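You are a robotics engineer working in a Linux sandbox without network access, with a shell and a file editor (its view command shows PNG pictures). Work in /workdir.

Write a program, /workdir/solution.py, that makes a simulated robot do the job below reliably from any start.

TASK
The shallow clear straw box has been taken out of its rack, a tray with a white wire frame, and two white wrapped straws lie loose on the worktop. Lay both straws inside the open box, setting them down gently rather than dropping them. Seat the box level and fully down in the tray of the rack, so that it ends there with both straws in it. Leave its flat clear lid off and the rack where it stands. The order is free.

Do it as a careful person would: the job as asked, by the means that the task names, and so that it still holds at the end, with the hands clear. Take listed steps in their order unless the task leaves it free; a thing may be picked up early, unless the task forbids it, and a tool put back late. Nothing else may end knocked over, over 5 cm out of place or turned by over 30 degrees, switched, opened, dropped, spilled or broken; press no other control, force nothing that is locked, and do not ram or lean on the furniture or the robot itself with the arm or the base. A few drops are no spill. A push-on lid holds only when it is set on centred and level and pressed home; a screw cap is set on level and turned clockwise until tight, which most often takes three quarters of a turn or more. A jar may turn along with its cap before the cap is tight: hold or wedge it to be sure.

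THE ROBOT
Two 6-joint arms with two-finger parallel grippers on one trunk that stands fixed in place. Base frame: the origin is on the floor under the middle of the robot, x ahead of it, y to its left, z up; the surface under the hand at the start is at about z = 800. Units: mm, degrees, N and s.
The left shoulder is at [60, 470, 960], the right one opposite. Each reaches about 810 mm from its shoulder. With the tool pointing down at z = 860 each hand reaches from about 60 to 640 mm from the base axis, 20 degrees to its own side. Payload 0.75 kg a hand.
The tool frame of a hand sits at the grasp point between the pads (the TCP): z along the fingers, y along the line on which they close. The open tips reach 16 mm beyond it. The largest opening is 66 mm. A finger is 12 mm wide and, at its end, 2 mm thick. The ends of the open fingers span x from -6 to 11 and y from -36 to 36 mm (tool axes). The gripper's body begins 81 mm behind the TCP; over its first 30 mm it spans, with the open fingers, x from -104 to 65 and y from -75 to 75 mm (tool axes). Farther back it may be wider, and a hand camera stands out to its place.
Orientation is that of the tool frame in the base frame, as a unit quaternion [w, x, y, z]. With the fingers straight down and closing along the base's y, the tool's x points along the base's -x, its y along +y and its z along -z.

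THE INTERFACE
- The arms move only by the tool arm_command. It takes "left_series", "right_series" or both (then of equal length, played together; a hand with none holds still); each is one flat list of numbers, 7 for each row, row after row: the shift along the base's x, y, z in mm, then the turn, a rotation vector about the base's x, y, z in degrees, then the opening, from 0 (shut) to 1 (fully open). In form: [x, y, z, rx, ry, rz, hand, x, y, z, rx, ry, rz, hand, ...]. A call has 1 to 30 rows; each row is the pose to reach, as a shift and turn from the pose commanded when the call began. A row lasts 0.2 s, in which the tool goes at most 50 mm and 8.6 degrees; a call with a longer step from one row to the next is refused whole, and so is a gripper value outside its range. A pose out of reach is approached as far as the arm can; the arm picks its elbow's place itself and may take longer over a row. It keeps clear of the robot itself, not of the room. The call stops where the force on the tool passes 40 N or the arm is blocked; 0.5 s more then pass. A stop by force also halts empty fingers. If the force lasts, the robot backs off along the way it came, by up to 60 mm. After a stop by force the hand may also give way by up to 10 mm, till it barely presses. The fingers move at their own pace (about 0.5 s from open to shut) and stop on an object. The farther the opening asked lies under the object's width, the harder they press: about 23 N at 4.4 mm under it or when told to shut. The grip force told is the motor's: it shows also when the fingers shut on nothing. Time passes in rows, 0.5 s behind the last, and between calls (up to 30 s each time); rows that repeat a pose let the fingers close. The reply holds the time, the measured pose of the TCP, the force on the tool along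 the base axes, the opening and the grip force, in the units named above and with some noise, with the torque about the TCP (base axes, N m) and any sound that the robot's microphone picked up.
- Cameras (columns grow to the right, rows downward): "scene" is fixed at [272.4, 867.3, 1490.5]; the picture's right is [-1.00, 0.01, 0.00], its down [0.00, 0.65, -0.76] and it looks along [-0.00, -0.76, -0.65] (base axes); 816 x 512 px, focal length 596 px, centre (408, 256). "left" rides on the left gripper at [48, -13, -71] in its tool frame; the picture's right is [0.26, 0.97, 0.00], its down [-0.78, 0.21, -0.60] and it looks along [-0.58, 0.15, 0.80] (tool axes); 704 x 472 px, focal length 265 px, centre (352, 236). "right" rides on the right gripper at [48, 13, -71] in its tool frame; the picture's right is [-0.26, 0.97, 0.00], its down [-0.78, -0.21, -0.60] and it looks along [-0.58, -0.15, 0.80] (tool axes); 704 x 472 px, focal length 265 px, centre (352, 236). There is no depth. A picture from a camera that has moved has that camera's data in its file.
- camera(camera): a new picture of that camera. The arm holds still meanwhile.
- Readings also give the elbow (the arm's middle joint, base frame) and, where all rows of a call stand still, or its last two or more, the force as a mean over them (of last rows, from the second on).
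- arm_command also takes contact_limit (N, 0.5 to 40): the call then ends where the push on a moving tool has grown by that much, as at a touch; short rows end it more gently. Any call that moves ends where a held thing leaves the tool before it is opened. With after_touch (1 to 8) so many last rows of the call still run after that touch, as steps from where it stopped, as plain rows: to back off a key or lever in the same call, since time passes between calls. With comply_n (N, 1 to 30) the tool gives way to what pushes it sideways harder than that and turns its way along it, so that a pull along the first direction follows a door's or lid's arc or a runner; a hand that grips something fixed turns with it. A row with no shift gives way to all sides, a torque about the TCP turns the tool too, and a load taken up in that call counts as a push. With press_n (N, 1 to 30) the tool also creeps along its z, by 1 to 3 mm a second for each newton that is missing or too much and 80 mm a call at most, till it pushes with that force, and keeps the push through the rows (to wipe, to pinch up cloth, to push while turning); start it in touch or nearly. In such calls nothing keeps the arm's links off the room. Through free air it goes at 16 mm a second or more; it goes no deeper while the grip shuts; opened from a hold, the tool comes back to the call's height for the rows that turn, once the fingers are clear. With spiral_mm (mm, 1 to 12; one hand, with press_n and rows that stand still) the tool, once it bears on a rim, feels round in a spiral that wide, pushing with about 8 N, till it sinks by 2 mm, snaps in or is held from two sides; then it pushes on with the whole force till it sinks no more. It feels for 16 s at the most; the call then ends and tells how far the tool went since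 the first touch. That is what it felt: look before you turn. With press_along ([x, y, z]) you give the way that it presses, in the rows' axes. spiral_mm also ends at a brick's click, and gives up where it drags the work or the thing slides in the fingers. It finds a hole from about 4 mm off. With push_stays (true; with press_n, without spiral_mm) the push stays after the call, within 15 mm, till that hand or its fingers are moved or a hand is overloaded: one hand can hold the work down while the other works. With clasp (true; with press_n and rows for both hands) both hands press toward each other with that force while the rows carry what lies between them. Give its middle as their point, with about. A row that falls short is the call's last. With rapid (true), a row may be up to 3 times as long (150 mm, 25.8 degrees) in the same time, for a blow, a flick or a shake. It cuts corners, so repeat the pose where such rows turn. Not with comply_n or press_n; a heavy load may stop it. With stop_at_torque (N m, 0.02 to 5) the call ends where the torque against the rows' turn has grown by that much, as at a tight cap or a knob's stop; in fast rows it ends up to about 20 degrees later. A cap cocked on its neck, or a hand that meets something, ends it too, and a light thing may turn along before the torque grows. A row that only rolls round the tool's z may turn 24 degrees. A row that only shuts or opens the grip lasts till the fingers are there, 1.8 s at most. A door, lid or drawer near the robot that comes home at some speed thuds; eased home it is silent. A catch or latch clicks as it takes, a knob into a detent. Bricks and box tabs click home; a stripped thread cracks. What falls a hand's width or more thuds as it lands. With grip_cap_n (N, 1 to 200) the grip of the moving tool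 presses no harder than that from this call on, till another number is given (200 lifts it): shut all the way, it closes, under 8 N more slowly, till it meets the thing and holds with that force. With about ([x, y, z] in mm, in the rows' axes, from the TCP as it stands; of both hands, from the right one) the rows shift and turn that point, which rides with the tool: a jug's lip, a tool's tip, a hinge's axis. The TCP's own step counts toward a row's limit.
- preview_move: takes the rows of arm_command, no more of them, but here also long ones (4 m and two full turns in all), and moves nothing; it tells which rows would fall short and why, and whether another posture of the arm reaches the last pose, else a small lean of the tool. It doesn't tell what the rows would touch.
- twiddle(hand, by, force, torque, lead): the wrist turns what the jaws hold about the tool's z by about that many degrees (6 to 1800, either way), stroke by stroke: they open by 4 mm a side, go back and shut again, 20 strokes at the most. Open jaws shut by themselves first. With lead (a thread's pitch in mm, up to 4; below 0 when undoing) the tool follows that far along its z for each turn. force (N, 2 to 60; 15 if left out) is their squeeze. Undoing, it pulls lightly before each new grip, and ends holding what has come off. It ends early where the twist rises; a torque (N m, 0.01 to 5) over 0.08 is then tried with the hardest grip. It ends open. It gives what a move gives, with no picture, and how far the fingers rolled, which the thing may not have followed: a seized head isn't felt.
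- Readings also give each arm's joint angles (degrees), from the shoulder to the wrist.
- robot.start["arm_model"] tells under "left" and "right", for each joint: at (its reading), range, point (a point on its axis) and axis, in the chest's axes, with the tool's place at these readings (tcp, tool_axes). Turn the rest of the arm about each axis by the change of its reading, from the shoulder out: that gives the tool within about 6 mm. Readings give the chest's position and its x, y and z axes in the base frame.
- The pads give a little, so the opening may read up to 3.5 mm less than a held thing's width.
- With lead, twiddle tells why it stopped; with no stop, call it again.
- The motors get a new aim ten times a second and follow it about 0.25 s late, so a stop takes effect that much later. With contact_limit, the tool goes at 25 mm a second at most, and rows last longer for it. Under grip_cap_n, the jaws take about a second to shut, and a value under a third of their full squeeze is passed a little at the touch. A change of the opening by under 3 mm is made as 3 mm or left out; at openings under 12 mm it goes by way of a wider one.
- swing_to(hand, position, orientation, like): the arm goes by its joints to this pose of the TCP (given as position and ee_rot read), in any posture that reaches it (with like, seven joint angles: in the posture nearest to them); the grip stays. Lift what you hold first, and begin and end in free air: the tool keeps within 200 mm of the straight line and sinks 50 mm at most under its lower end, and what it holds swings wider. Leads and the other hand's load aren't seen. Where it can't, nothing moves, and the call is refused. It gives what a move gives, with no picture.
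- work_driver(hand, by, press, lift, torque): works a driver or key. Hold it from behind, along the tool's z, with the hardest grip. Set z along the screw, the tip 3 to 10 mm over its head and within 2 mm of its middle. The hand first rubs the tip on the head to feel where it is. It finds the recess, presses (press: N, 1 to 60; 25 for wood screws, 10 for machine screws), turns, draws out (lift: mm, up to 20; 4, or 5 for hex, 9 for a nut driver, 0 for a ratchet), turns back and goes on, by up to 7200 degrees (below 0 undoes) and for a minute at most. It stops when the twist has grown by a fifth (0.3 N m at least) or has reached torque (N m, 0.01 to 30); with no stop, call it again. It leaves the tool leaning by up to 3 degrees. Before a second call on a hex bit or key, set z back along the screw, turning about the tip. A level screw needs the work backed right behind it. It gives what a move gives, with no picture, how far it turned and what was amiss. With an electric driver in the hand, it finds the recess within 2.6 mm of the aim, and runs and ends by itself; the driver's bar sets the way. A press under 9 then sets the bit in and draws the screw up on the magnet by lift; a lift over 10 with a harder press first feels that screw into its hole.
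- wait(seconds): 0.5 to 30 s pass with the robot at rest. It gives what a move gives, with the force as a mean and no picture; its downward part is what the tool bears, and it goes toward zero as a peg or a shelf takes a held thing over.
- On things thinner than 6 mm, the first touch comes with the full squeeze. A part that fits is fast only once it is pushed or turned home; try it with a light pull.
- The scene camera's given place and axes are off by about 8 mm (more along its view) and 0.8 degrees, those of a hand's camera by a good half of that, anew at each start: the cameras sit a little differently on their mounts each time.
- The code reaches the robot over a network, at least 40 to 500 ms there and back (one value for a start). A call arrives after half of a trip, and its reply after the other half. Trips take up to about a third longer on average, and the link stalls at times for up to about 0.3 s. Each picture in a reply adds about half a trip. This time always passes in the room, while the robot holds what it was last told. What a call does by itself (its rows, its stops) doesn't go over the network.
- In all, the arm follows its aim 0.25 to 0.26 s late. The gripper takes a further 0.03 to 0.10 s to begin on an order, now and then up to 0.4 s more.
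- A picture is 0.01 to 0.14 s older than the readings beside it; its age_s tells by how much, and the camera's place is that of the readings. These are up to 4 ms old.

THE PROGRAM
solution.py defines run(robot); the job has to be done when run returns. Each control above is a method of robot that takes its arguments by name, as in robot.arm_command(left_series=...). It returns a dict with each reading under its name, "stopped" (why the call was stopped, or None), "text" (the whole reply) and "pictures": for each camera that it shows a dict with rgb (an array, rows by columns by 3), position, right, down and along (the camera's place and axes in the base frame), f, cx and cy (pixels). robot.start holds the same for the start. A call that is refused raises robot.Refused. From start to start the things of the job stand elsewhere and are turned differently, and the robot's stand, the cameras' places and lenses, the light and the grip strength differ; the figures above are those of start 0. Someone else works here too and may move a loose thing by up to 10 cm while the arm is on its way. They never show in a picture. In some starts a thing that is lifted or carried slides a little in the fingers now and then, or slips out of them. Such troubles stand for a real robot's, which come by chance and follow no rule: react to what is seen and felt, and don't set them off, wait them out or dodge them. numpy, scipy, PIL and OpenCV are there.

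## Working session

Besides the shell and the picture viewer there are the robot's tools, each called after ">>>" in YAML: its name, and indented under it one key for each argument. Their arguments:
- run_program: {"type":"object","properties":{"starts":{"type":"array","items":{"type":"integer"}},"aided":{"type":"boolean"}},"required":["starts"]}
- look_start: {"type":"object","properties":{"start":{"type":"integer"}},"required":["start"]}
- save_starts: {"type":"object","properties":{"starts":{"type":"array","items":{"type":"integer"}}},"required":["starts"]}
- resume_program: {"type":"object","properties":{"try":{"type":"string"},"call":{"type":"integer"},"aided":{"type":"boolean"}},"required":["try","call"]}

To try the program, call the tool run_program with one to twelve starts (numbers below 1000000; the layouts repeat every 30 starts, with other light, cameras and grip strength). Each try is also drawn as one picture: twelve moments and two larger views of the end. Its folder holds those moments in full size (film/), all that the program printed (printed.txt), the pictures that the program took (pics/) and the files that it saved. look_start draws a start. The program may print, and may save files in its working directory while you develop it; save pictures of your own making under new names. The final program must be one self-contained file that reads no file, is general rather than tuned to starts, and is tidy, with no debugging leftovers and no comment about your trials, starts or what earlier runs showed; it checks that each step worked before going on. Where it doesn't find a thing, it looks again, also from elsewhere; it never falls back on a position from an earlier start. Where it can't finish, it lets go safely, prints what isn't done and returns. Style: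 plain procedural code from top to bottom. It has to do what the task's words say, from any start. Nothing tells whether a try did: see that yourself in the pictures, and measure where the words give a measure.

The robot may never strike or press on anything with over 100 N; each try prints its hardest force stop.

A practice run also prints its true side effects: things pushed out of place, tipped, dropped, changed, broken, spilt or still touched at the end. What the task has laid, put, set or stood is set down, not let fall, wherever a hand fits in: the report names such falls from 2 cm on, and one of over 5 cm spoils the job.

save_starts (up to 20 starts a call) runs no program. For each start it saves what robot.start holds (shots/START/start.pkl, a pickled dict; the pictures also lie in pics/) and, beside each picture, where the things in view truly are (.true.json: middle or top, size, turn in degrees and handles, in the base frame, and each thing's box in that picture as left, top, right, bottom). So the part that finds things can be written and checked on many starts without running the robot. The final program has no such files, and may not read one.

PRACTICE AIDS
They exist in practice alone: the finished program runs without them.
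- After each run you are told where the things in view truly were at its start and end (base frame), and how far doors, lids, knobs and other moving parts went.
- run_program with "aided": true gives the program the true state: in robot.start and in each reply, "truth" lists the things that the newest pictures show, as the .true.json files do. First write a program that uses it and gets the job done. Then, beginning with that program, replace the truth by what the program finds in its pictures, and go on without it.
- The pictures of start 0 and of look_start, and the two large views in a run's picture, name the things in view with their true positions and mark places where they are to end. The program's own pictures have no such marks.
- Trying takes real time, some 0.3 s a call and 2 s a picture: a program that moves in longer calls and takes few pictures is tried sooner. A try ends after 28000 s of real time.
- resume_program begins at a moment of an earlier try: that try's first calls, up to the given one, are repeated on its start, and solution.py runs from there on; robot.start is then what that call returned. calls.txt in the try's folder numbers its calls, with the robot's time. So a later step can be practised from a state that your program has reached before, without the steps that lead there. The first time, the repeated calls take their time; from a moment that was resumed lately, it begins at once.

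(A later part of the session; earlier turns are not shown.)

View /workdir/runs/023_start15/film.png

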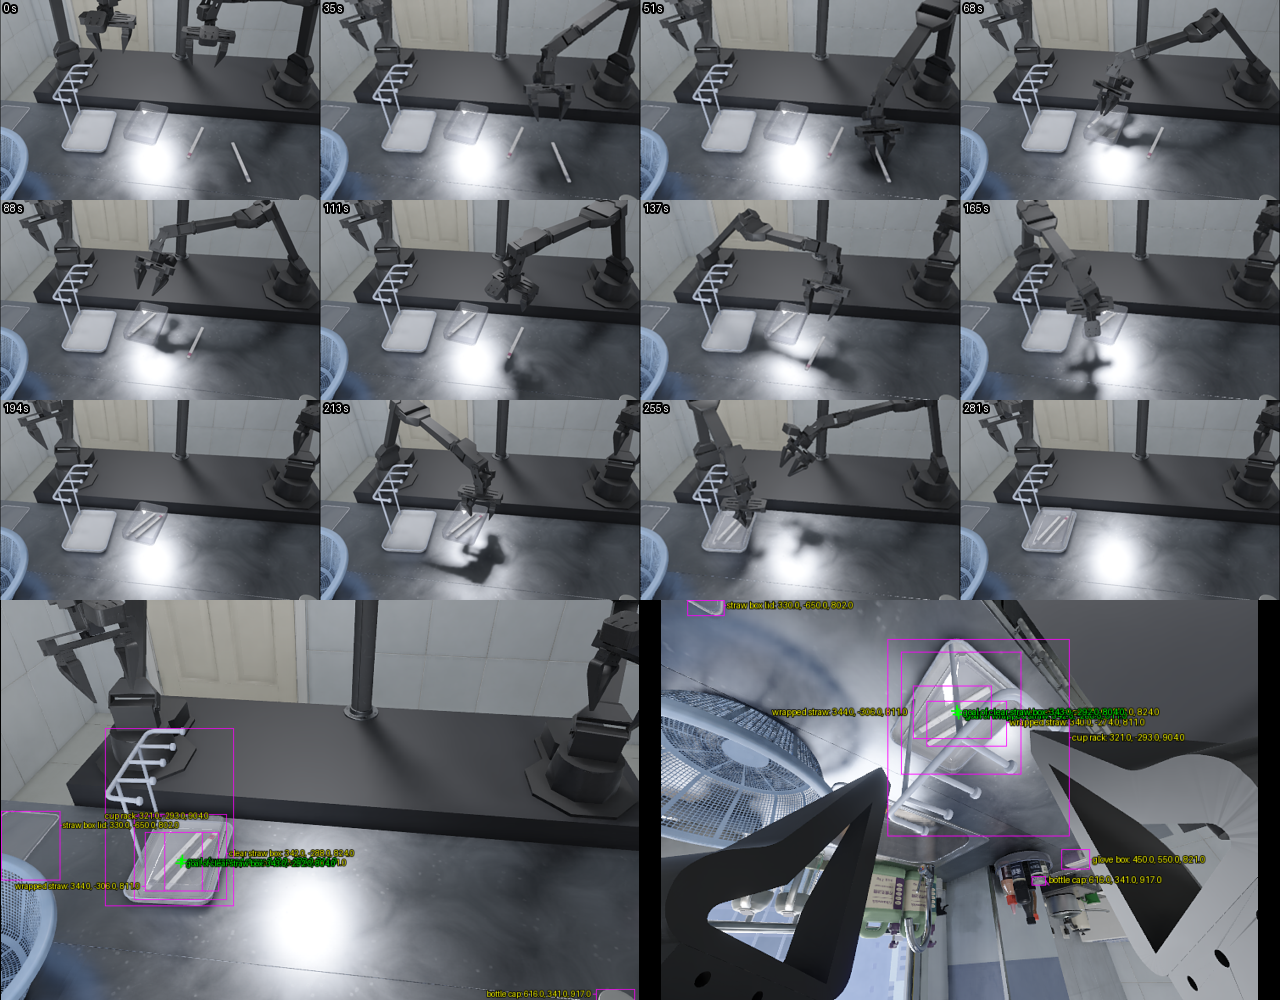

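```bash
cd /workdir && sed -n 20,175p runs/023_start15/trace.txt | cut -c1-170
```

```text
     box    s-- [291.  -93.2 799.9  78.5  -1.2  -0.2]  t74/1.0 ERR [ 1.8  0.4 -0.1 -1.5  0. ]
     first  sl- [417.  235.4 800.  102.3  -0.1  -0. ]  t70/0.9 58 58 47 56 55 31 ERR [ 4.   1.4 -0.  -0.7  0. ]
     second s-- [351.1  90.8 800.5  71.7   0.   -0.4]  t46/1.0 ERR [ 3.1  1.8  0.5 -0.3  0. ]
#14 fingers l 30 -> 29.9 0.1 [ 401.6  233.2  859.9 -167.9   29.5   -0. ]
#15 move l [ 406.8  233.2  841.5 -167.7   30.    -0.1] err [ 0.1 -1.1  1.6  0.1 -0.   0.3]  F [-0.2, 2.4, 1.1] op 29.9 0.0 t 43.1
#16 move l [ 406.8  233.2  841.5 -167.7   30.    -0.1] err [-0.1  0.3 -1.7 -0.2 -0.1 -0.2]  F [4.1, -3.0, 0.2] op 29.9 0.1 t 45.0
#17 move l [ 406.8  233.2  822.6 -167.7   30.    -0.1] err [-1.5  1.  -0.5 -0.1 -0.4 -0.2]  F [-2.8, 4.3, -1.4] op 29.9 0.1 t 46.9
#18 move l [ 406.8  233.2  822.6 -167.7   30.    -0.1] err [ 0.  -0.1  0.6  0.3 -0.2  0.3]  F [-3.2, 3.6, 0.4] op 29.9 0.1 t 48.7
#19 move l [ 406.8  233.2  814.5 -167.7   30.    -0.1] err [ 0.9 -0.8  0.6 -0.2  0.2  0.2] touch F [-0.1, 0.0, 1.4] op 29.9 0.1 t 50.9
#20 fingers l 18.1 -> 18.0 0.2 [ 407.5  232.   815.2 -167.9   30.3    0.2]
   jaws [10.31, 10.76] 11.1 3.6 1.0s
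#21 pinch 10.76 -> 11.1 3.6 [ 407.4  232.   815.1 -167.9   30.2    0.2]
#22 move l [ 407.4  232.1  835.1 -167.9   30.2    0.2] err [-0.5  1.7 -4.5 -0.8  0.1 -0.9]  F [-4.2, 5.3, -4.8] op 11.1 2.9 t 55.2
#23 move l [ 279.5 -102.1  862.8 -212.1   29.9   -1. ] err [ 4.6  0.6 -3.3  1.   1.2 -1.3]  F [1.6, -4.7, 0.8] op 11.1 3.2 t 61.3
#24 move l [ 279.5 -102.1  862.8 -212.1   29.9   -1. ] err [-0.2  0.3 -6.   0.  -0.5 -0.3]  F [5.0, -18.2, -1.4] op 11.1 3.2 t 63.0
#25 move l [ 279.5 -102.1  862.8 -212.1   29.9   -1. ] err [ 0.7  0.2  1.3 -0.1  0.2 -0. ]  F [5.7, -21.1, -0.1] op 11.1 3.2 t 64.8
#27 LOOK 3 ['left', 'scene'] hunt ['box'] 1.2s
     rack   sl- [ 343.7 -290.1  799.7   93.1    0.1    0.1]  t231/1.0 ERR [ 0.8  1.9 -0.3  0.1  0. ]
     box    s-- [290.7 -92.8 799.9  78.3  -1.1  -0.1]  t47/0.8 15 41 34 16 ERR [ 1.6  0.8 -0.1 -1.7  0. ]
     first  s-- [ 294.1 -108.6  850.4   58.1   -1.4   -0.3] left t13/0.4 ERR [ 3.   3.3  0.4 -0.9  1. ]
     second s-- [350.8  91.5 800.4  71.7  -0.   -0.5]  t48/1.0 ERR [ 2.7  2.5  0.4 -0.3  0. ]
#28 move l [ 275.2  -98.7  858.5 -211.9   29.1   -1.3] err [-1.4  0.3 -0.2  0.  -0.1  0. ]  F [-1.8, 7.0, -3.1] op 11.1 3.2 t 68.0
#30 LOOK 4 ['left', 'scene'] hunt [] 1.3s
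     rack   s-- [ 343.8 -290.1  799.7   93.1    0.1    0.1]  t229/1.0 ERR [ 0.8  2.  -0.3  0.1  0. ]
     box    s-- [290.8 -92.7 800.   78.2  -1.1  -0.1]  t39/0.7 29 29 30 ERR [ 1.7  0.9 -0.  -1.8  0. ]
     first  s-- [ 285.9 -105.5  848.2   58.3   -1.2    1.9] left t18/0.4 ERR [ 2.   3.4  1.2 -0.7  1. ]
     second s-- [350.8  91.6 800.4  71.7  -0.   -0.5]  t48/1.0 ERR [ 2.7  2.6  0.4 -0.3  0. ]
#31 move l [ 275.7  -98.8  857.6 -212.1   30.7   -1.3] err [ 0.4 -0.3 -0.9 -0.2 -0.3  0.1]  F [3.1, -12.0, -2.1] op 11.1 3.5 t 71.2
#32 move l [ 275.7  -98.8  823.6 -212.1   30.7   -1.3] err [ 0.1 -0.5  7.9  0.4  0.4  0.6]  F [-2.0, 8.2, -0.6] op 11.1 2.6 t 73.6
#33 move l [ 275.7  -98.8  823.6 -212.1   30.7   -1.3] err [-1.2  0.7 -0.7 -0.2 -0.2 -0.2]  F [0.3, 0.7, 0.0] op 11.1 3.3 t 75.5
#34 move l [ 275.7  -98.8  812.6 -212.1   30.7   -1.3] err [-0.1 -1.5  2.6  0.2  0.4  0.5] touch F [1.8, -7.4, 0.2] op 11.1 3.6 t 77.6
#35 move l [ 275.7  -98.8  810.  -212.1   30.7   -1.3] err [ 1.  -2.   5.3  0.3  0.5  0.5] touch F [-4.2, 14.3, 1.5] op 11.1 3.0 t 79.6
#37 fingers l 19.1 -> 19.0 0.1 [ 277.3 -100.7  815.5 -211.5   31.4   -0.8]
#38 move l [ 277.3 -100.7  880.  -211.5   31.4   -0.8] err [ 1.4 -0.4 -7.2 -0.1 -0.1 -0.8]  F [3.3, -9.4, -1.5] op 19.0 0.0 t 84.5
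#39 move l [ 245.3  -90.5  942.7 -211.6   31.3   -1.5] err [ 0.1 -0.7 -0.5 -0.2  0.1 -0.2]  F [1.5, -8.7, -1.2] op 19.0 0.1 t 86.9
#40 fingers l 66.0 -> 66.0 0.1 [ 245.   -91.4  942.4 -211.8   31.3   -1.6]
#42 LOOK 5 ['left', 'scene'] hunt ['first straw'] 1.2s
     rack   sl- [ 344.2 -289.7  799.7   93.     0.1    0. ]  t254/1.0 ERR [ 1.2  2.3 -0.3 -0.   0. ]
     box    sl- [291.6 -91.2 799.8  78.5  -1.2  -0.1]  t122/1.0 ERR [ 2.5  2.4 -0.2 -1.5  0. ]
     first  sl- [ 289.1 -108.6  804.7   58.8   -0.     0.1]  t76/1.0 73 73 72 74 74 66 ERR [ 2.1  4.4  0.7 -0.2  0. ]
     second sl- [351.7  92.2 800.3  71.5  -0.   -0.5]  t65/1.0 ERR [ 3.7  3.2  0.3 -0.5  0. ]
#44 move l [ 230.  400. 1090.  -55.  -15.    0.] err [ 2.5  2.9  3.2  1.3 -2.7  1.2]  F [0.7, -2.4, -0.7] op 66.0 0.0 t 97.2
#47 LOOK 6 ['scene', 'left', 'right'] hunt ['rack', 'box', 'first straw', 'second straw'] 7.2s
     rack   slr [ 343.9 -289.4  799.9   93.     0.1    0.1]  t403/1.0 384 384 384 210 386 38 383 181 94 ERR [ 0.9  2.6 -0.1  0.   0. ]
     box    slr [291.2 -91.6 799.8  78.4  -1.2  -0.1]  t103/1.0 90 90 13 -6 ERR [ 2.1  2.  -0.3 -1.6  0. ]
     first  s-- [ 288.6 -108.6  804.7   58.7   -0.1    0.1] box t43/0.9 32 32 34 ERR [ 1.6  4.4  0.7 -0.3  0. ]
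     second slr [351.7  92.1 800.2  71.4  -0.   -0.5]  t99/1.0 85 85 84 85 74 85 32 35 83 ERR [ 3.7  3.1  0.2 -0.6  0. ]
CHOOSE second straw ('3.6', 'left', array([ -0. ,   1.2,  17.2, -90. , -15. ,   0. ]), array([292.8, -83.9, 803.9,  58.4,  -1.1,   0.3])) 1.1s
#48 move l [329.3  80.3 951.6 -37.2   5.3   0. ] err [-12.5  -4.9  -5.6  -0.4  -0.9   0.7]  F [-7.3, 10.0, -4.8] op 66.0 0.1 t 110.8
#50 LOOK 7 ['left', 'scene'] hunt ['second straw'] 1.1s
     rack   s-- [ 343.5 -289.6  799.9   93.     0.2    0.1]  t223/1.0 ERR [ 0.5  2.4 -0.1 -0.   0. ]
     box    sl- [290.9 -91.7 799.7  78.6  -1.1  -0.1]  t93/1.0 ERR [ 1.8  1.9 -0.3 -1.4  0. ]
     first  s-- [ 288.3 -108.5  804.8   58.7   -0.1    0.2] box t45/0.9 ERR [ 1.3  4.5  0.8 -0.3  0. ]
     second sl- [352.   91.6 800.2  71.6  -0.   -0.5]  t78/1.0 59 60 58 67 67 67 ERR [ 3.9  2.7  0.2 -0.4  0. ]
#51 move l [350.7  92.1 862.4 -18.4 -15.5   0. ] err [-0.3 -1.   1.4 -0.3 -0.4 -0. ]  F [3.6, -3.5, 0.1] op 66.0 0.0 t 114.7
#53 LOOK 8 ['left', 'scene'] hunt ['second straw'] 1.0s
     rack   s-- [ 343.5 -289.6  799.8   93.     0.2    0.1]  t223/1.0 ERR [ 0.5  2.5 -0.2 -0.   0. ]
     box    s-- [290.8 -91.9 799.7  78.5  -1.2  -0.1]  t70/1.0 ERR [ 1.7  1.7 -0.3 -1.5  0. ]
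     first  s-- [ 288.1 -108.5  804.8   58.7   -0.2    0.2] box t39/0.9 ERR [ 1.1  4.5  0.8 -0.3  0. ]
     second sl- [406.8  24.8 800.1  71.5  -0.   -0. ]  t-18/1.0 41 41 41 44 44 44 ERR [ 3.8  1.8  0.1 -0.5  0. ]
#54 move l [ 230.  400. 1090.  -55.  -15.    0.] err [ 2.5  2.1  7.1  0.5  0.1 -1.1]  F [2.6, -2.0, -3.1] op 66.0 0.1 t 121.2
#57 LOOK 9 ['scene', 'left', 'right'] hunt ['rack', 'box', 'first straw', 'second straw'] 8.2s
     rack   slr [ 343.4 -289.5  800.    93.1    0.2    0.2]  t407/1.0 388 388 388 388 51 195 389 191 92 ERR [ 0.4  2.5 -0.   0.1  0. ]
     box    slr [290.6 -92.  799.6  78.6  -1.1  -0.1]  t108/1.0 98 97 4 10 ERR [ 1.5  1.6 -0.4 -1.4  0. ]
     first  s-- [ 288.  -108.5  804.7   58.7   -0.2    0.2] box t48/0.9 34 34 34 17 8 12 -11 0 ERR [ 1.   4.5  0.7 -0.3  0. ]
     second slr [406.7  24.5 800.2  71.7   0.   -0.1]  t105/1.0 95 95 95 94 83 62 103 92 91 ERR [ 3.6  1.5  0.2 -0.3  0. ]
CHOOSE second straw ('3.8', 'right', array([ 0. , 10.4, 14.6, 90. , 30. , -0. ]), array([ 293.4,  -78.4,  803.9, -121.4,    1.1,   -0.3])) 1.1s
#58 move r [359.6  23.8 941.7 161.8  30.1   0. ] err [-11.    7.1 -10.1   1.3  -0.3   1.1]  F [-2.9, -9.1, -3.8] op 66.0 0.1 t 136.8
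#60 LOOK 10 ['right', 'scene'] hunt ['second straw'] 1.2s
     rack   s-- [ 342.8 -288.7  799.9   93.     0.2    0.2]  t222/1.0 ERR [-0.2  3.3 -0.1  0.   0. ]
     box    s-r [290.4 -91.  799.7  78.9  -1.1  -0.1]  t87/0.9 ERR [ 1.3  2.6 -0.3 -1.1  0. ]
     first  s-r [ 287.8 -107.7  805.    58.7   -0.3    0.3] box t56/0.9 ERR [ 0.8  5.2  1.  -0.3  0. ]
     second s-r [405.9  25.3 800.1  71.9   0.   -0.1]  t69/1.0 60 60 49 59 59 59 ERR [ 2.9  2.3  0.1 -0.1  0. ]
#61 move r [395.9  28.6 859.7 161.9  30.1   0. ] err [-2.4  0.4  0.9  0.4  0.3  0.1]  F [-5.1, -11.5, -2.5] op 66.0 0.1 t 141.6
#63 LOOK 11 ['right', 'scene'] hunt ['second straw'] 2.1s
     rack   s-- [ 342.8 -288.8  799.9   93.     0.2    0.2]  t219/1.0 ERR [-0.2  3.2 -0.1  0.   0. ]
     box    s-- [290.3 -91.  799.7  78.9  -1.2  -0.1]  t40/0.7 35 37 17 ERR [ 1.2  2.6 -0.3 -1.1  0. ]
     first  s-- [ 287.9 -107.8  805.    58.7   -0.3    0.4] box t39/0.9 ERR [ 0.9  5.2  1.  -0.3  0. ]
     second s-r [405.8  25.5 800.1  71.6   0.   -0. ]  t69/1.0 61 61 61 60 60 57 ERR [ 2.8  2.5  0.1 -0.4  0. ]
#64 fingers r 30 -> 29.9 0.1 [394.   29.5 860.2 162.3  30.4   0.1]
#65 move r [395.9  28.8 841.7 161.6  30.    0. ] err [-0.7 -1.2 -0.6  0.1 -0.1  0.5]  F [0.6, 1.9, -0.4] op 29.9 0.1 t 146.9
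#66 move r [395.9  28.8 822.8 161.6  30.    0. ] err [ 0.4 -0.2 -1.5  0.  -0.  -0.2]  F [8.6, 20.5, 0.5] op 29.9 0.0 t 148.9
#67 move r [395.9  28.8 814.7 161.6  30.    0. ] err [ 0.7  0.7  2.  -0.2 -0.1 -0.2] touch F [-5.0, -14.5, -1.1] op 29.9 0.1 t 150.9
#68 move r [395.9  28.8 812.7 161.6  30.    0. ] err [ 0.3 -0.2  3.7 -0.3 -0.1 -0. ] touch F [-9.8, -23.4, -0.4] op 29.9 0.0 t 152.9
#70 fingers r 18.1 -> 18.0 0.0 [396.3  29.  817.8 161.6  29.9   0.2]
   jaws [10.31, 10.76] 10.9 2.8 1.2s
#71 pinch 10.76 -> 10.9 2.8 [396.2  28.7 819.5 161.4  29.9   0.3]
#72 move r [396.2  28.7 839.5 161.4  29.9   0.3] err [-0.3 -0.4 -2.9  0.3 -0.3  0.6]  F [2.2, 3.7, -3.1] op 10.9 2.8 t 157.9
#74 move r [301.5 -82.9 867.3 -30.4  30.3   1.7] err [ 0.8 -5.6  0.5 -1.4 -2.8  0.4]  F [6.7, 6.6, -2.0] op 10.9 3.0 t 168.4
#75 move r [301.5 -82.9 867.3 -30.4  30.3   1.7] err [-0.3 -0.8  2.1 -0.1  0.   0.3]  F [-7.7, -7.0, -1.7] op 10.9 3.5 t 170.4
#77 LOOK 12 ['right', 'scene'] hunt ['box'] 1.5s
     rack   s-- [ 343.1 -289.1  800.    93.     0.2    0.2]  t193/0.9 ERR [ 0.2  2.9  0.  -0.   0. ]
     box    s-r [290.7 -91.5 799.7  78.8  -1.1  -0.1]  t46/0.5 55 55 55 33 25 24 ERR [ 1.6  5.1 -0.3  0.8  0. ]
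     first  --- [ 288.2 -108.2  805.    58.6   -0.3    0.4] box t10/0.4 ERR [2.2 6.7 1.  1.6 0. ]
     second --- [ 292.3  -76.9  849.3 -121.2    1.5   -0.3] right t5/0.4 ERR [ 2.3  5.  -2.7  0.8  1. ]
#78 move r [301.9 -83.5 867.2 -30.5  30.2   1.6] err [-0.2  0.8  1.1  0.4  0.1  0.4]  F [-4.8, -4.2, -0.9] op 10.9 2.9 t 173.9
#79 move r [301.9 -83.5 833.2 -30.5  30.2   1.6] err [-0.2 -0.4 -0.2 -0.2 -0.1 -0.1]  F [1.1, -0.2, -0.1] op 10.9 3.2 t 176.3
#80 move r [301.9 -83.5 822.2 -30.5  30.2   1.6] err [-0.1  0.1  0.3  0.2 -0.   0.1] touch F [-6.0, -4.0, -0.4] op 10.9 3.6 t 178.5
#81 fingers r 19 -> 18.9 0.1 [301.7 -83.5 822.6 -30.3  30.2   1.8]
#82 move r [301.7 -83.5 880.  -30.3  30.2   1.8] err [ 0.3 -0.7 -4.9 -0.5 -0.1 -0.8]  F [3.4, 2.6, -2.4] op 18.9 0.0 t 182.5
#83 move r [ 330.8 -100.8  943.1  -30.8   30.1    1. ] err [0.  0.4 0.7 0.5 0.3 0. ]  F [-0.7, -0.7, -3.8] op 18.9 0.0 t 184.9
#84 fingers r 66.0 -> 66.0 0.1 [ 330.9 -100.5  943.9  -30.2   30.3    1.2]
#86 LOOK 13 ['right', 'scene'] hunt ['second straw'] 1.5s
     rack   s-r [ 343.7 -288.9  800.2   93.     0.2    0.1]  t203/0.8 ERR [ 0.7  3.1  0.2 -0.   0. ]
     box    s-r [291.  -91.7 799.6  78.6  -1.1  -0.1]  t135/0.8 ERR [ 1.8  5.  -0.4  0.6  0. ]
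     first  s-r [ 288.  -109.8  804.9   58.    -0.3    0.4] box t64/1.0 ERR [2.  5.1 0.9 1.  0. ]
     second s-r [ 293.1  -78.   804.8 -121.4    0.     1.2]  t69/1.0 63 63 62 64 64 60 ERR [2.1 5.1 0.8 0.6 0. ]
#87 move r [ 230. -400. 1090.   55.  -15.    0.] err [-1.2 -0.8 10.6  0.2 -1.4  0.8]  F [2.7, 2.9, 0.1] op 66.0 0.1 t 194.1
#90 LOOK 14 ['scene', 'left', 'right'] hunt ['rack', 'box', 'first straw', 'second straw'] 7.6s
     rack   slr [ 343.2 -288.9  800.1   93.1    0.2    0.1]  t415/1.0 397 397 397 192 394 57 398 398 398 ERR [0.2 3.1 0.1 0.1 0. ]
     box    slr [291.1 -92.2 799.7  78.7  -1.   -0.1]  t114/1.0 109 110 1 28 ERR [ 2.   4.5 -0.3  0.7  0. ]
     first  s-- [ 287.9 -110.4  805.    57.9   -0.4    0.4] box t41/0.9 40 41 42 8 7 ERR [1.9 4.5 1.  0.9 0. ]
     second s-- [ 293.1  -78.6  804.9 -121.3    0.1    1.3] box t44/0.9 35 30 24 0 ERR [2.1 4.5 0.9 0.7 0. ]
   route r least 0.31 0.9s
CHOOSE box ('2.0', 'right', array([58.7,  3. , 35. , 90. , -0. ,  0. ]), array([ 343.1, -285.9,  804.1,   93.1,    0.2,    0.1])) 0.9s
#91 move r [ 323.8  -75.3 1008.4  154.4    6.4    0. ] err [-8.3  5.1 -2.4  0.4  0.6  1.4]  F [-3.8, -8.3, -4.3] op 66.0 0.0 t 207.8
#93 LOOK 15 ['right', 'scene'] hunt ['box'] 1.4s
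     rack   s-r [ 343.5 -289.   800.1   93.     0.2    0.1]  t239/1.0 ERR [ 0.5  3.1  0.1 -0.   0. ]
     box    s-r [291.  -92.6 799.7  78.2  -1.   -0. ]  t160/1.0 162 75 70 156 156 159 ERR [ 1.9  4.  -0.3  0.2  0. ]
     first  s-r [ 287.8 -110.9  805.    57.2   -0.4    0.4] box t77/1.0 ERR [1.8 4.1 1.  0.2 0. ]
     second s-r [ 292.9  -78.8  804.8 -121.6    0.1    1.2] box t81/1.0 ERR [1.9 4.2 0.8 0.4 0. ]
#94 move r [299.9 -35.1 873.7 168.2   0.   -1. ] err [-2.1 -2.5 -0.2  0.1  0.1 -0. ]  F [-5.4, -8.3, -2.3] op 66.0 0.1 t 212.4
#96 LOOK 16 ['right', 'scene'] hunt ['box'] 1.3s
     rack   s-- [ 343.5 -289.   800.1   93.     0.2    0.1]  t224/1.0 ERR [ 0.5  3.1  0.1 -0.   0. ]
     box    s-r [290.9 -93.1 799.7  78.   -0.9  -0. ]  t60/0.7 29 13 11 ERR [ 1.8  3.6 -0.3  0.   0. ]
     first  s-- [ 287.6 -111.   805.    57.1   -0.5    0.4] box t30/0.6 ERR [1.7 3.9 1.  0.1 0. ]
     second s-r [ 293.   -78.8  804.7 -121.6    0.2    1.2] box t48/0.6 ERR [1.9 4.2 0.7 0.4 0. ]
#97 fingers r 28 -> 28.1 0.2 [297.4 -37.7 873.1 168.2   0.1  -1.2]
#98 move r [300.  -35.6 858.5 168.    0.   -0.9] err [-1.2  0.5 -1.1  0.2 -0.   0.2]  F [-1.0, -0.8, 0.2] op 28.1 0.1 t 217.0
#99 move r [300.  -35.6 835.7 168.    0.   -0.9] err [ 0.4  1.5  1.2  0.1  0.1 -0.3]  F [5.6, 11.4, 1.3] op 28.1 0.1 t 219.2
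#100 move r [300.  -35.6 835.7 168.    0.   -0.9] err [ 0.7 -0.7 -0.4 -0.2 -0.1 -0. ]  F [6.4, 13.2, 0.5] op 28.1 0.0 t 220.9
#101 fingers r 0 -> 2.0 33.4 [300.7 -37.2 835.5 168.   -0.1  -0.7]
#102 move r [300.7 -37.2 855.5 168.   -0.1  -0.7] err [-1.2 -1.7 -6.1 -0.  -0.1  0.7]  F [3.8, 7.9, -1.6] op 2.0 32.7 t 225.1
   route r least 0.31 0.9s
#103 move r [ 338.4 -227.3  864.7  183.    -0.3    0.4] err [1.5 1.3 5.1 0.  0.7 0.1]  F [8.5, 6.5, -2.2] op 2.0 32.9 t 231.1
#104 move r [ 338.4 -227.3  864.7  183.    -0.3    0.4] err [ 0.5  0.2  3.3  0.1  0.3 -0.1]  F [1.4, 1.1, -2.0] op 2.0 33.0 t 232.9
#105 move r [ 338.4 -227.3  864.7  183.    -0.3    0.4] err [ 0.1  0.2 -0.3 -0.4  0.3 -0.2]  F [-2.8, -1.2, -2.0] op 2.0 32.5 t 234.7
#106 move l [ 199.3 -101.7  986.7  -52.1  -44.7    0. ] err [-21.   -0.9  -2.   -2.1  -0.8  -0.9]  F [-0.4, 15.8, -5.1] op 66.0 0.0 t 241.1
#109 LOOK 17 ['right', 'left', 'scene'] hunt ['rack'] 3.7s
     rack   slr [ 343.6 -288.9  800.    93.     0.2    0.1]  t233/0.7 168 215 56 218 217 217 ERR [0.6 3.1 0.  0.  0. ]
     box    sl- [ 344.2 -285.9  830.2   92.3   -0.5   -0.2] right t55/0.5 ERR [ 3.2  4.   1.2 -0.7  0. ]
     first  sl- [ 345.4 -303.7  835.5   71.3   -0.2    0. ] box t44/0.6 ERR [ 2.4  4.3  2.5 -0.7  0. ]
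     second sl- [ 342.7 -271.6  834.9 -107.2   -0.1    1.4] box t41/0.5 ERR [ 2.6  3.4  1.9 -0.2  0. ]
#110 move r [ 337.1 -227.8  864.2  183.2   -0.4    1. ] err [ 0.1 -1.9 -0.4  0.  -0.3  0.1]  F [-2.6, -3.8, -2.0] op 2.0 33.6 t 246.9
#111 move r [ 337.1 -227.8  864.2  183.2   -0.4    1. ] err [-0.2  0.3 -0.5  0.  -0.1 -0.1]  F [4.3, 3.7, -0.4] op 2.0 32.9 t 248.7
#112 move r [ 337.1 -227.8  848.2  183.2   -0.4    1. ] err [-0.3  0.4  1.1 -0.1 -0.1  0. ]  F [-0.9, -1.8, -0.2] op 2.0 33.3 t 250.6
#113 move r [ 337.1 -227.8  837.2  183.2   -0.4    1. ] err [ 0.5  1.   2.5  0.3  0.3 -0.1] touch F [0.0, 1.3, 2.1] op 2.0 33.5 t 253.0
#114 move r [ 337.1 -227.8  834.7  183.2   -0.4    1. ] err [ 0.6  1.6  4.8  0.3  0.5 -0.3] touch F [0.7, 1.7, 9.4] op 2.0 33.0 t 254.9
#116 fingers r 16 -> 16.0 0.0 [ 337.7 -225.9  839.7  183.4    0.1    0.7]
#117 move r [ 337.7 -225.9  867.9  183.4    0.1    0.7] err [ 0.  -0.3 -3.7 -0.  -0.3  0.3]  F [2.3, 1.2, -5.0] op 16.0 0.0 t 259.1
#118 move r [ 383.3 -211.2 1005.2  183.3   -0.2    1. ] err [ 1.5  2.2 -2.8  0.3 -0.2  0.1]  F [5.4, 4.2, 0.1] op 16.0 0.0 t 264.0
#119 fingers r 66.0 -> 66.0 0.0 [ 384.8 -208.8 1002.7  183.6   -0.4    1. ]
#121 LOOK 18 ['right', 'scene'] hunt ['box'] 2.1s
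     rack   s-r [ 344.2 -288.6  800.    93.     0.2    0.1]  t228/0.7 ERR [1.2 3.4 0.  0.  0. ]
     box    s-r [ 342.8 -284.9  803.3   93.6   -0.3    0. ]  t104/1.0 33 8 5 74 71 57 ERR [ 0.8  3.  -0.7 -0.4  0. ]
     first  s-r [ 344.8 -302.7  808.6   72.7    0.1    0. ] box t71/0.9 ERR [ 0.8  3.3  0.6 -0.3  0. ]
```

>>> run_program:
  starts: [0,3,22,2,19,7]
  aided: true

```text
start 0: the program ran to its end; ended at 415 s after 184 calls; force stops 1, the hardest at 48 N; side effects: none; picture: runs/024_start0/film.png
truly, at the start (base frame, mm): wrapped straw middle [271.0, 240.0, 803.0], turned -58.0 degrees; clear straw box middle [450.0, 151.0, 820.0], turned -177.0 degrees; wrapped straw middle [439.0, 387.0, 803.0], turned -169.0 degrees; cup rack top [443.0, -75.0, 804.0], turned -100.0 degrees; cup rack middle [464.0, -79.0, 904.0], turned -100.0 degrees; bottle cap middle [616.0, 491.0, 917.0], turned -30.0 degrees; bottle cap middle [671.0, 449.0, 954.0], turned -20.0 degrees
truly, at the end (base frame, mm): wrapped straw middle [281.0, 140.0, 807.0], turned -23.0 degrees; clear straw box middle [296.0, 139.0, 820.0], turned 177.0 degrees; wrapped straw middle [309.0, 139.0, 807.0], turned 158.0 degrees; cup rack top [443.0, -75.0, 804.0], turned -100.0 degrees; cup rack middle [464.0, -79.0, 904.0], turned -100.0 degrees; straw box lid middle [330.0, -500.0, 802.0], turned -90.0 degrees; bottle cap middle [616.0, 491.0, 917.0], turned -30.0 degrees
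truly, parts that move: left sink cupboard door turns from 0 (shut) to 108 (open) degrees: 0 at the start, 0 to 0 on the way, 0 at the end; turntable tray turns from 0 (shut) to 360 (open) degrees: -0 at the start, -0 to -0 on the way, -0 at the end
Setback: the right arm was stopped: stopped in row 25 (right hand): the arm was blocked; the commanded pose is now the measured one
Setback: the right hand does not get over the box
Setback: the right arm was stopped: stopped in row 15 (right hand): the force on the tool passed its limit at 48 N (the readings are from after the stop); the commanded pose is now the measured one
Setback: the right hand does not get over the box
Setback: there is no clear way for the right hand
Setback: there is no clear way for the right hand
Setback: there is no clear way for the right hand
Setback: there is no clear way for the right hand
Setback: there is no clear way for the right hand
Setback: there is no clear way for the right hand
Setback: there is no clear way for the right hand
Setback: there is no clear way for the right hand
Not done: box

start 3: the program ran to its end; ended at 655 s after 355 calls; force stops 0; side effects: straw broken; picture: runs/024_start3/film.png
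truly, at the start (base frame, mm): wrapped straw middle [420.0, 160.0, 803.0], turned 71.0 degrees; clear straw box middle [400.0, 40.0, 820.0], turned -90.0 degrees; wrapped straw middle [332.0, 272.0, 803.0], turned 120.0 degrees; cup rack top [400.0, -134.0, 804.0], turned -104.0 degrees; cup rack middle [421.0, -139.0, 904.0], turned -104.0 degrees; bottle cap middle [616.0, 441.0, 917.0], turned -30.0 degrees; bottle cap middle [671.0, 399.0, 954.0], turned -20.0 degrees; sesame oil bottle middle [616.0, 441.0, 870.0], turned -30.0 degrees; bottle cap middle [663.0, 456.0, 930.0], turned -50.0 degrees; vinegar bottle middle [671.0, 399.0, 880.0], turned -20.0 degrees; bottle cap middle [731.0, 413.0, 981.0], turned 2.0 degrees; chilli oil bottle middle [663.0, 456.0, 877.0], turned -50.0 degrees; bottle cap middle [711.0, 481.0, 1035.0], turned -10.0 degrees; oyster sauce bottle middle [731.0, 413.0, 897.0], turned 2.0 degrees; soy sauce bottle middle [711.0, 481.0, 930.0], turned -10.0 degrees; turntable tray middle [691.0, 478.0, 820.0], turned to -0.0 degrees (shut 0.0, open 360.0)
truly, at the end (base frame, mm): wrapped straw middle [398.0, 54.0, 807.0], turned 70.0 degrees; clear straw box middle [400.0, 40.0, 820.0], turned -90.0 degrees; wrapped straw middle [330.0, 275.0, 803.0], turned 121.0 degrees; cup rack top [400.0, -134.0, 804.0], turned -104.0 degrees; straw box lid middle [330.0, -550.0, 802.0], turned -90.0 degrees; bottle cap middle [616.0, 441.0, 917.0], turned -30.0 degrees; cup rack middle [421.0, -139.0, 904.0], turned -104.0 degrees; glove box middle [450.0, 650.0, 821.0], turned -90.0 degrees; sesame oil bottle middle [616.0, 441.0, 870.0], turned -30.0 degrees
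truly, parts that move: turntable tray turns from 0 (shut) to 360 (open) degrees: -0 at the start, -0 to -0 on the way, -0 at the end; left sink cupboard door turns from 0 (shut) to 108 (open) degrees: 0 at the start, 0 to 0 on the way, 0 at the end
Setback: the second straw is not between the fingers
Setback: the second straw is not between the fingers
Setback: the second straw is not between the fingers
Setback: the second straw is not between the fingers
Setback: the second straw is not between the fingers
Setback: the second straw is not between the fingers
Setback: the second straw is not between the fingers
Setback: the second straw is not between the fingers
Setback: the second straw is not between the fingers
Setback: the second straw is not between the fingers
Setback: the second straw is not between the fingers
Setback: the second straw is not between the fingers
Not done: second straw, box

start 22: the program ran to its end; ended at 582 s after 225 calls; force stops 0; side effects: none; picture: runs/024_start22/film.png
truly, at the start (base frame, mm): wrapped straw middle [390.0, 150.0, 803.0], turned -90.0 degrees; clear straw box middle [447.0, 41.0, 820.0], turned 77.0 degrees; wrapped straw middle [415.0, 228.0, 803.0], turned 130.0 degrees; cup rack top [311.0, -147.0, 804.0], turned -92.0 degrees; cup rack middle [333.0, -148.0, 904.0], turned -92.0 degrees; bottle cap middle [616.0, 441.0, 917.0], turned -30.0 degrees; bottle cap middle [671.0, 399.0, 954.0], turned -20.0 degrees
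truly, at the end (base frame, mm): wrapped straw middle [295.0, -135.0, 811.0], turned -66.0 degrees; clear straw box middle [306.0, -154.0, 824.0], turned 90.0 degrees; wrapped straw middle [298.0, -163.0, 811.0], turned 110.0 degrees; cup rack top [307.0, -152.0, 804.0], turned -90.0 degrees; straw box lid middle [330.0, -550.0, 802.0], turned -90.0 degrees; cup rack middle [329.0, -152.0, 904.0], turned -90.0 degrees; bottle cap middle [616.0, 441.0, 917.0], turned -30.0 degrees; glove box middle [450.0, 650.0, 821.0], turned -90.0 degrees; sesame oil bottle middle [616.0, 441.0, 870.0], turned -30.0 degrees
truly, parts that move: left sink cupboard door turns from 0 (shut) to 108 (open) degrees: 0 at the start, 0 to 0 on the way, 0 at the end; turntable tray turns from 0 (shut) to 360 (open) degrees: -0 at the start, -0 to -0 on the way, -0 at the end; right sink cupboard door turns from 0 (shut) to 108 (open) degrees: 0 at the start, 0 to 0 on the way, 0 at the end; top left unit drawer slides from 0 (shut) to 273 (open) mm: 0 at the start, 0 to 0 on the way, 0 at the end
Setback: the right arm was stopped: stopped in row 9 (right hand): the held thing left the tool; the commanded pose is now the measured one
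Setback: not found: box
Setback: there is no way to take the first straw where it belongs
Setback: there is no way to take the first straw where it belongs
Both straws lie in the box, and the box is seated.

start 2: the program ran to its end; ended at 612 s after 254 calls; force stops 10, the hardest at 50 N; side effects: straw broken; picture: runs/024_start2/film.png
truly, at the start (base frame, mm): wrapped straw middle [290.0, 150.0, 803.0], turned 101.0 degrees; clear straw box middle [400.0, 40.0, 820.0], turned -90.0 degrees; wrapped straw middle [342.0, 316.0, 803.0], turned -27.0 degrees; cup rack top [341.0, -212.0, 804.0], turned -172.0 degrees; cup rack middle [344.0, -234.0, 904.0], turned -172.0 degrees; bottle cap middle [616.0, 441.0, 917.0], turned -30.0 degrees; bottle cap middle [671.0, 399.0, 954.0], turned -20.0 degrees
truly, at the end (base frame, mm): wrapped straw middle [290.0, 150.0, 803.0], turned 101.0 degrees; clear straw box middle [400.0, 40.0, 820.0], turned -90.0 degrees; wrapped straw middle [348.0, 388.0, 803.0], turned -29.0 degrees; cup rack top [341.0, -212.0, 804.0], turned -172.0 degrees; cup rack middle [344.0, -234.0, 904.0], turned -172.0 degrees; straw box lid middle [330.0, -550.0, 802.0], turned -90.0 degrees; bottle cap middle [616.0, 441.0, 917.0], turned -30.0 degrees; glove box middle [450.0, 650.0, 821.0], turned -90.0 degrees; sesame oil bottle middle [616.0, 441.0, 870.0], turned -30.0 degrees
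truly, parts that move: turntable tray turns from 0 (shut) to 360 (open) degrees: -0 at the start, -0 to -0 on the way, -0 at the end
Setback: the first straw is not between the fingers
Setback: the first straw is no longer where it was
Setback: the left arm was stopped: stopped in row 6 (left hand): the force on the tool passed its limit at 46 N (the readings are from after the stop); the commanded pose is now the measured one
Setback: the first straw is not between the fingers
Setback: the left arm was stopped: stopped in row 6 (left hand): the force on the tool passed its limit at 46 N (the readings are from after the stop); the commanded pose is now the measured one
Setback: the left arm was stopped: stopped in row 7 (left hand): the force on the tool passed its limit at 41 N (the readings are from after the stop); the commanded pose is now the measured one
Setback: the left arm was stopped: stopped in row 5 (left hand): the force on the tool passed its limit at 48 N (the readings are from after the stop); the commanded pose is now the measured one
Setback: the left arm was stopped: stopped in row 6 (left hand): the force on the tool passed its limit at 44 N (the readings are from after the stop); the commanded pose is now the measured one
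Setback: the left arm was stopped: stopped in row 6 (left hand): the force on the tool passed its limit at 45 N (the readings are from after the stop); the commanded pose is now the measured one
Setback: the left arm was stopped: stopped in row 5 (left hand): the force on the tool passed its limit at 48 N (the readings are from after the stop); the commanded pose is now the measured one
Setback: the left arm was stopped: stopped in row 5 (left hand): the force on the tool passed its limit at 48 N (the readings are from after the stop); the commanded pose is now the measured one
Setback: the left arm was stopped: stopped in row 6 (left hand): the force on the tool passed its limit at 48 N (the readings are from after the stop); the commanded pose is now the measured one
Setback: the left arm was stopped: stopped in row 6 (left hand): the force on the tool passed its limit at 50 N (the readings are from after the stop); the commanded pose is now the measured one
Not done: first straw, second straw, box

start 19: the program ran to its end; ended at 559 s after 208 calls; force stops 0; side effects: cup rack was pushed out of place; picture: runs/024_start19/film.png
truly, at the start (base frame, mm): wrapped straw middle [449.0, 152.0, 803.0], turned -69.0 degrees; clear straw box middle [324.0, 7.0, 820.0], turned 87.0 degrees; wrapped straw middle [336.0, 337.0, 803.0], turned 160.0 degrees; cup rack top [310.0, -218.0, 804.0], turned 153.0 degrees; cup rack middle [300.0, -238.0, 904.0], turned 153.0 degrees; bottle cap middle [616.0, 441.0, 917.0], turned -30.0 degrees; bottle cap middle [671.0, 399.0, 954.0], turned -20.0 degrees
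truly, at the end (base frame, mm): wrapped straw middle [276.0, -423.0, 811.0], turned -172.0 degrees; clear straw box middle [262.0, -412.0, 824.0], turned -10.0 degrees; wrapped straw middle [246.0, -416.0, 811.0], turned 7.0 degrees; cup rack top [267.0, -414.0, 804.0], turned 170.0 degrees; cup rack middle [263.0, -435.0, 904.0], turned 170.0 degrees; straw box lid middle [331.0, -583.0, 802.0], turned -88.0 degrees; bottle cap middle [616.0, 441.0, 917.0], turned -30.0 degrees; glove box middle [450.0, 650.0, 821.0], turned -90.0 degrees
truly, parts that move: turntable tray turns from 0 (shut) to 360 (open) degrees: -0 at the start, -0 to -0 on the way, -0 at the end; left sink cupboard door turns from 0 (shut) to 108 (open) degrees: 0 at the start, 0 to 0 on the way, 0 at the end; right sink cupboard door turns from 0 (shut) to 108 (open) degrees: 0 at the start, 0 to 0 on the way, 0 at the end; top left unit drawer slides from 0 (shut) to 273 (open) mm: 0 at the start, 0 to 0 on the way, 0 at the end
Setback: not found: rack
Setback: not found: rack
Setback: the box is no longer where it was
Both straws lie in the box, and the box is seated.

start 7: the program ran to its end; ended at 395 s after 188 calls; force stops 0; side effects: straw broken; picture: runs/024_start7/film.png
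truly, at the start (base frame, mm): wrapped straw middle [434.0, 146.0, 803.0], turned 90.0 degrees; clear straw box middle [400.0, 40.0, 820.0], turned -90.0 degrees; wrapped straw middle [317.0, 299.0, 803.0], turned -167.0 degrees; cup rack top [361.0, -114.0, 804.0], turned 91.0 degrees; cup rack middle [339.0, -114.0, 904.0], turned 91.0 degrees
truly, at the end (base frame, mm): wrapped straw middle [364.0, -142.0, 811.0], turned 71.0 degrees; clear straw box middle [363.0, -116.0, 824.0], turned -91.0 degrees; wrapped straw middle [357.0, -110.0, 810.0], turned -110.0 degrees; cup rack top [361.0, -118.0, 804.0], turned 89.0 degrees; straw box lid middle [330.0, -550.0, 802.0], turned -90.0 degrees; cup rack middle [339.0, -118.0, 904.0], turned 89.0 degrees; bottle cap middle [616.0, 441.0, 917.0], turned -30.0 degrees; glove box middle [450.0, 650.0, 821.0], turned -90.0 degrees
truly, parts that move: top left unit drawer slides from 0 (shut) to 273 (open) mm: 0 at the start, 0 to 0 on the way, 0 at the end; turntable tray turns from 0 (shut) to 360 (open) degrees: -0 at the start, -0 to -0 on the way, -0 at the end; left sink cupboard door turns from 0 (shut) to 108 (open) degrees: 0 at the start, 0 to 0 on the way, 0 at the end
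Setback: the first straw is not between the fingers
Setback: the left arm was stopped: stopped in row 9 (left hand): the held thing left the tool; the commanded pose is now the measured one
Setback: the left hand does not get over the box
Both straws lie in the box, and the box is seated.
```

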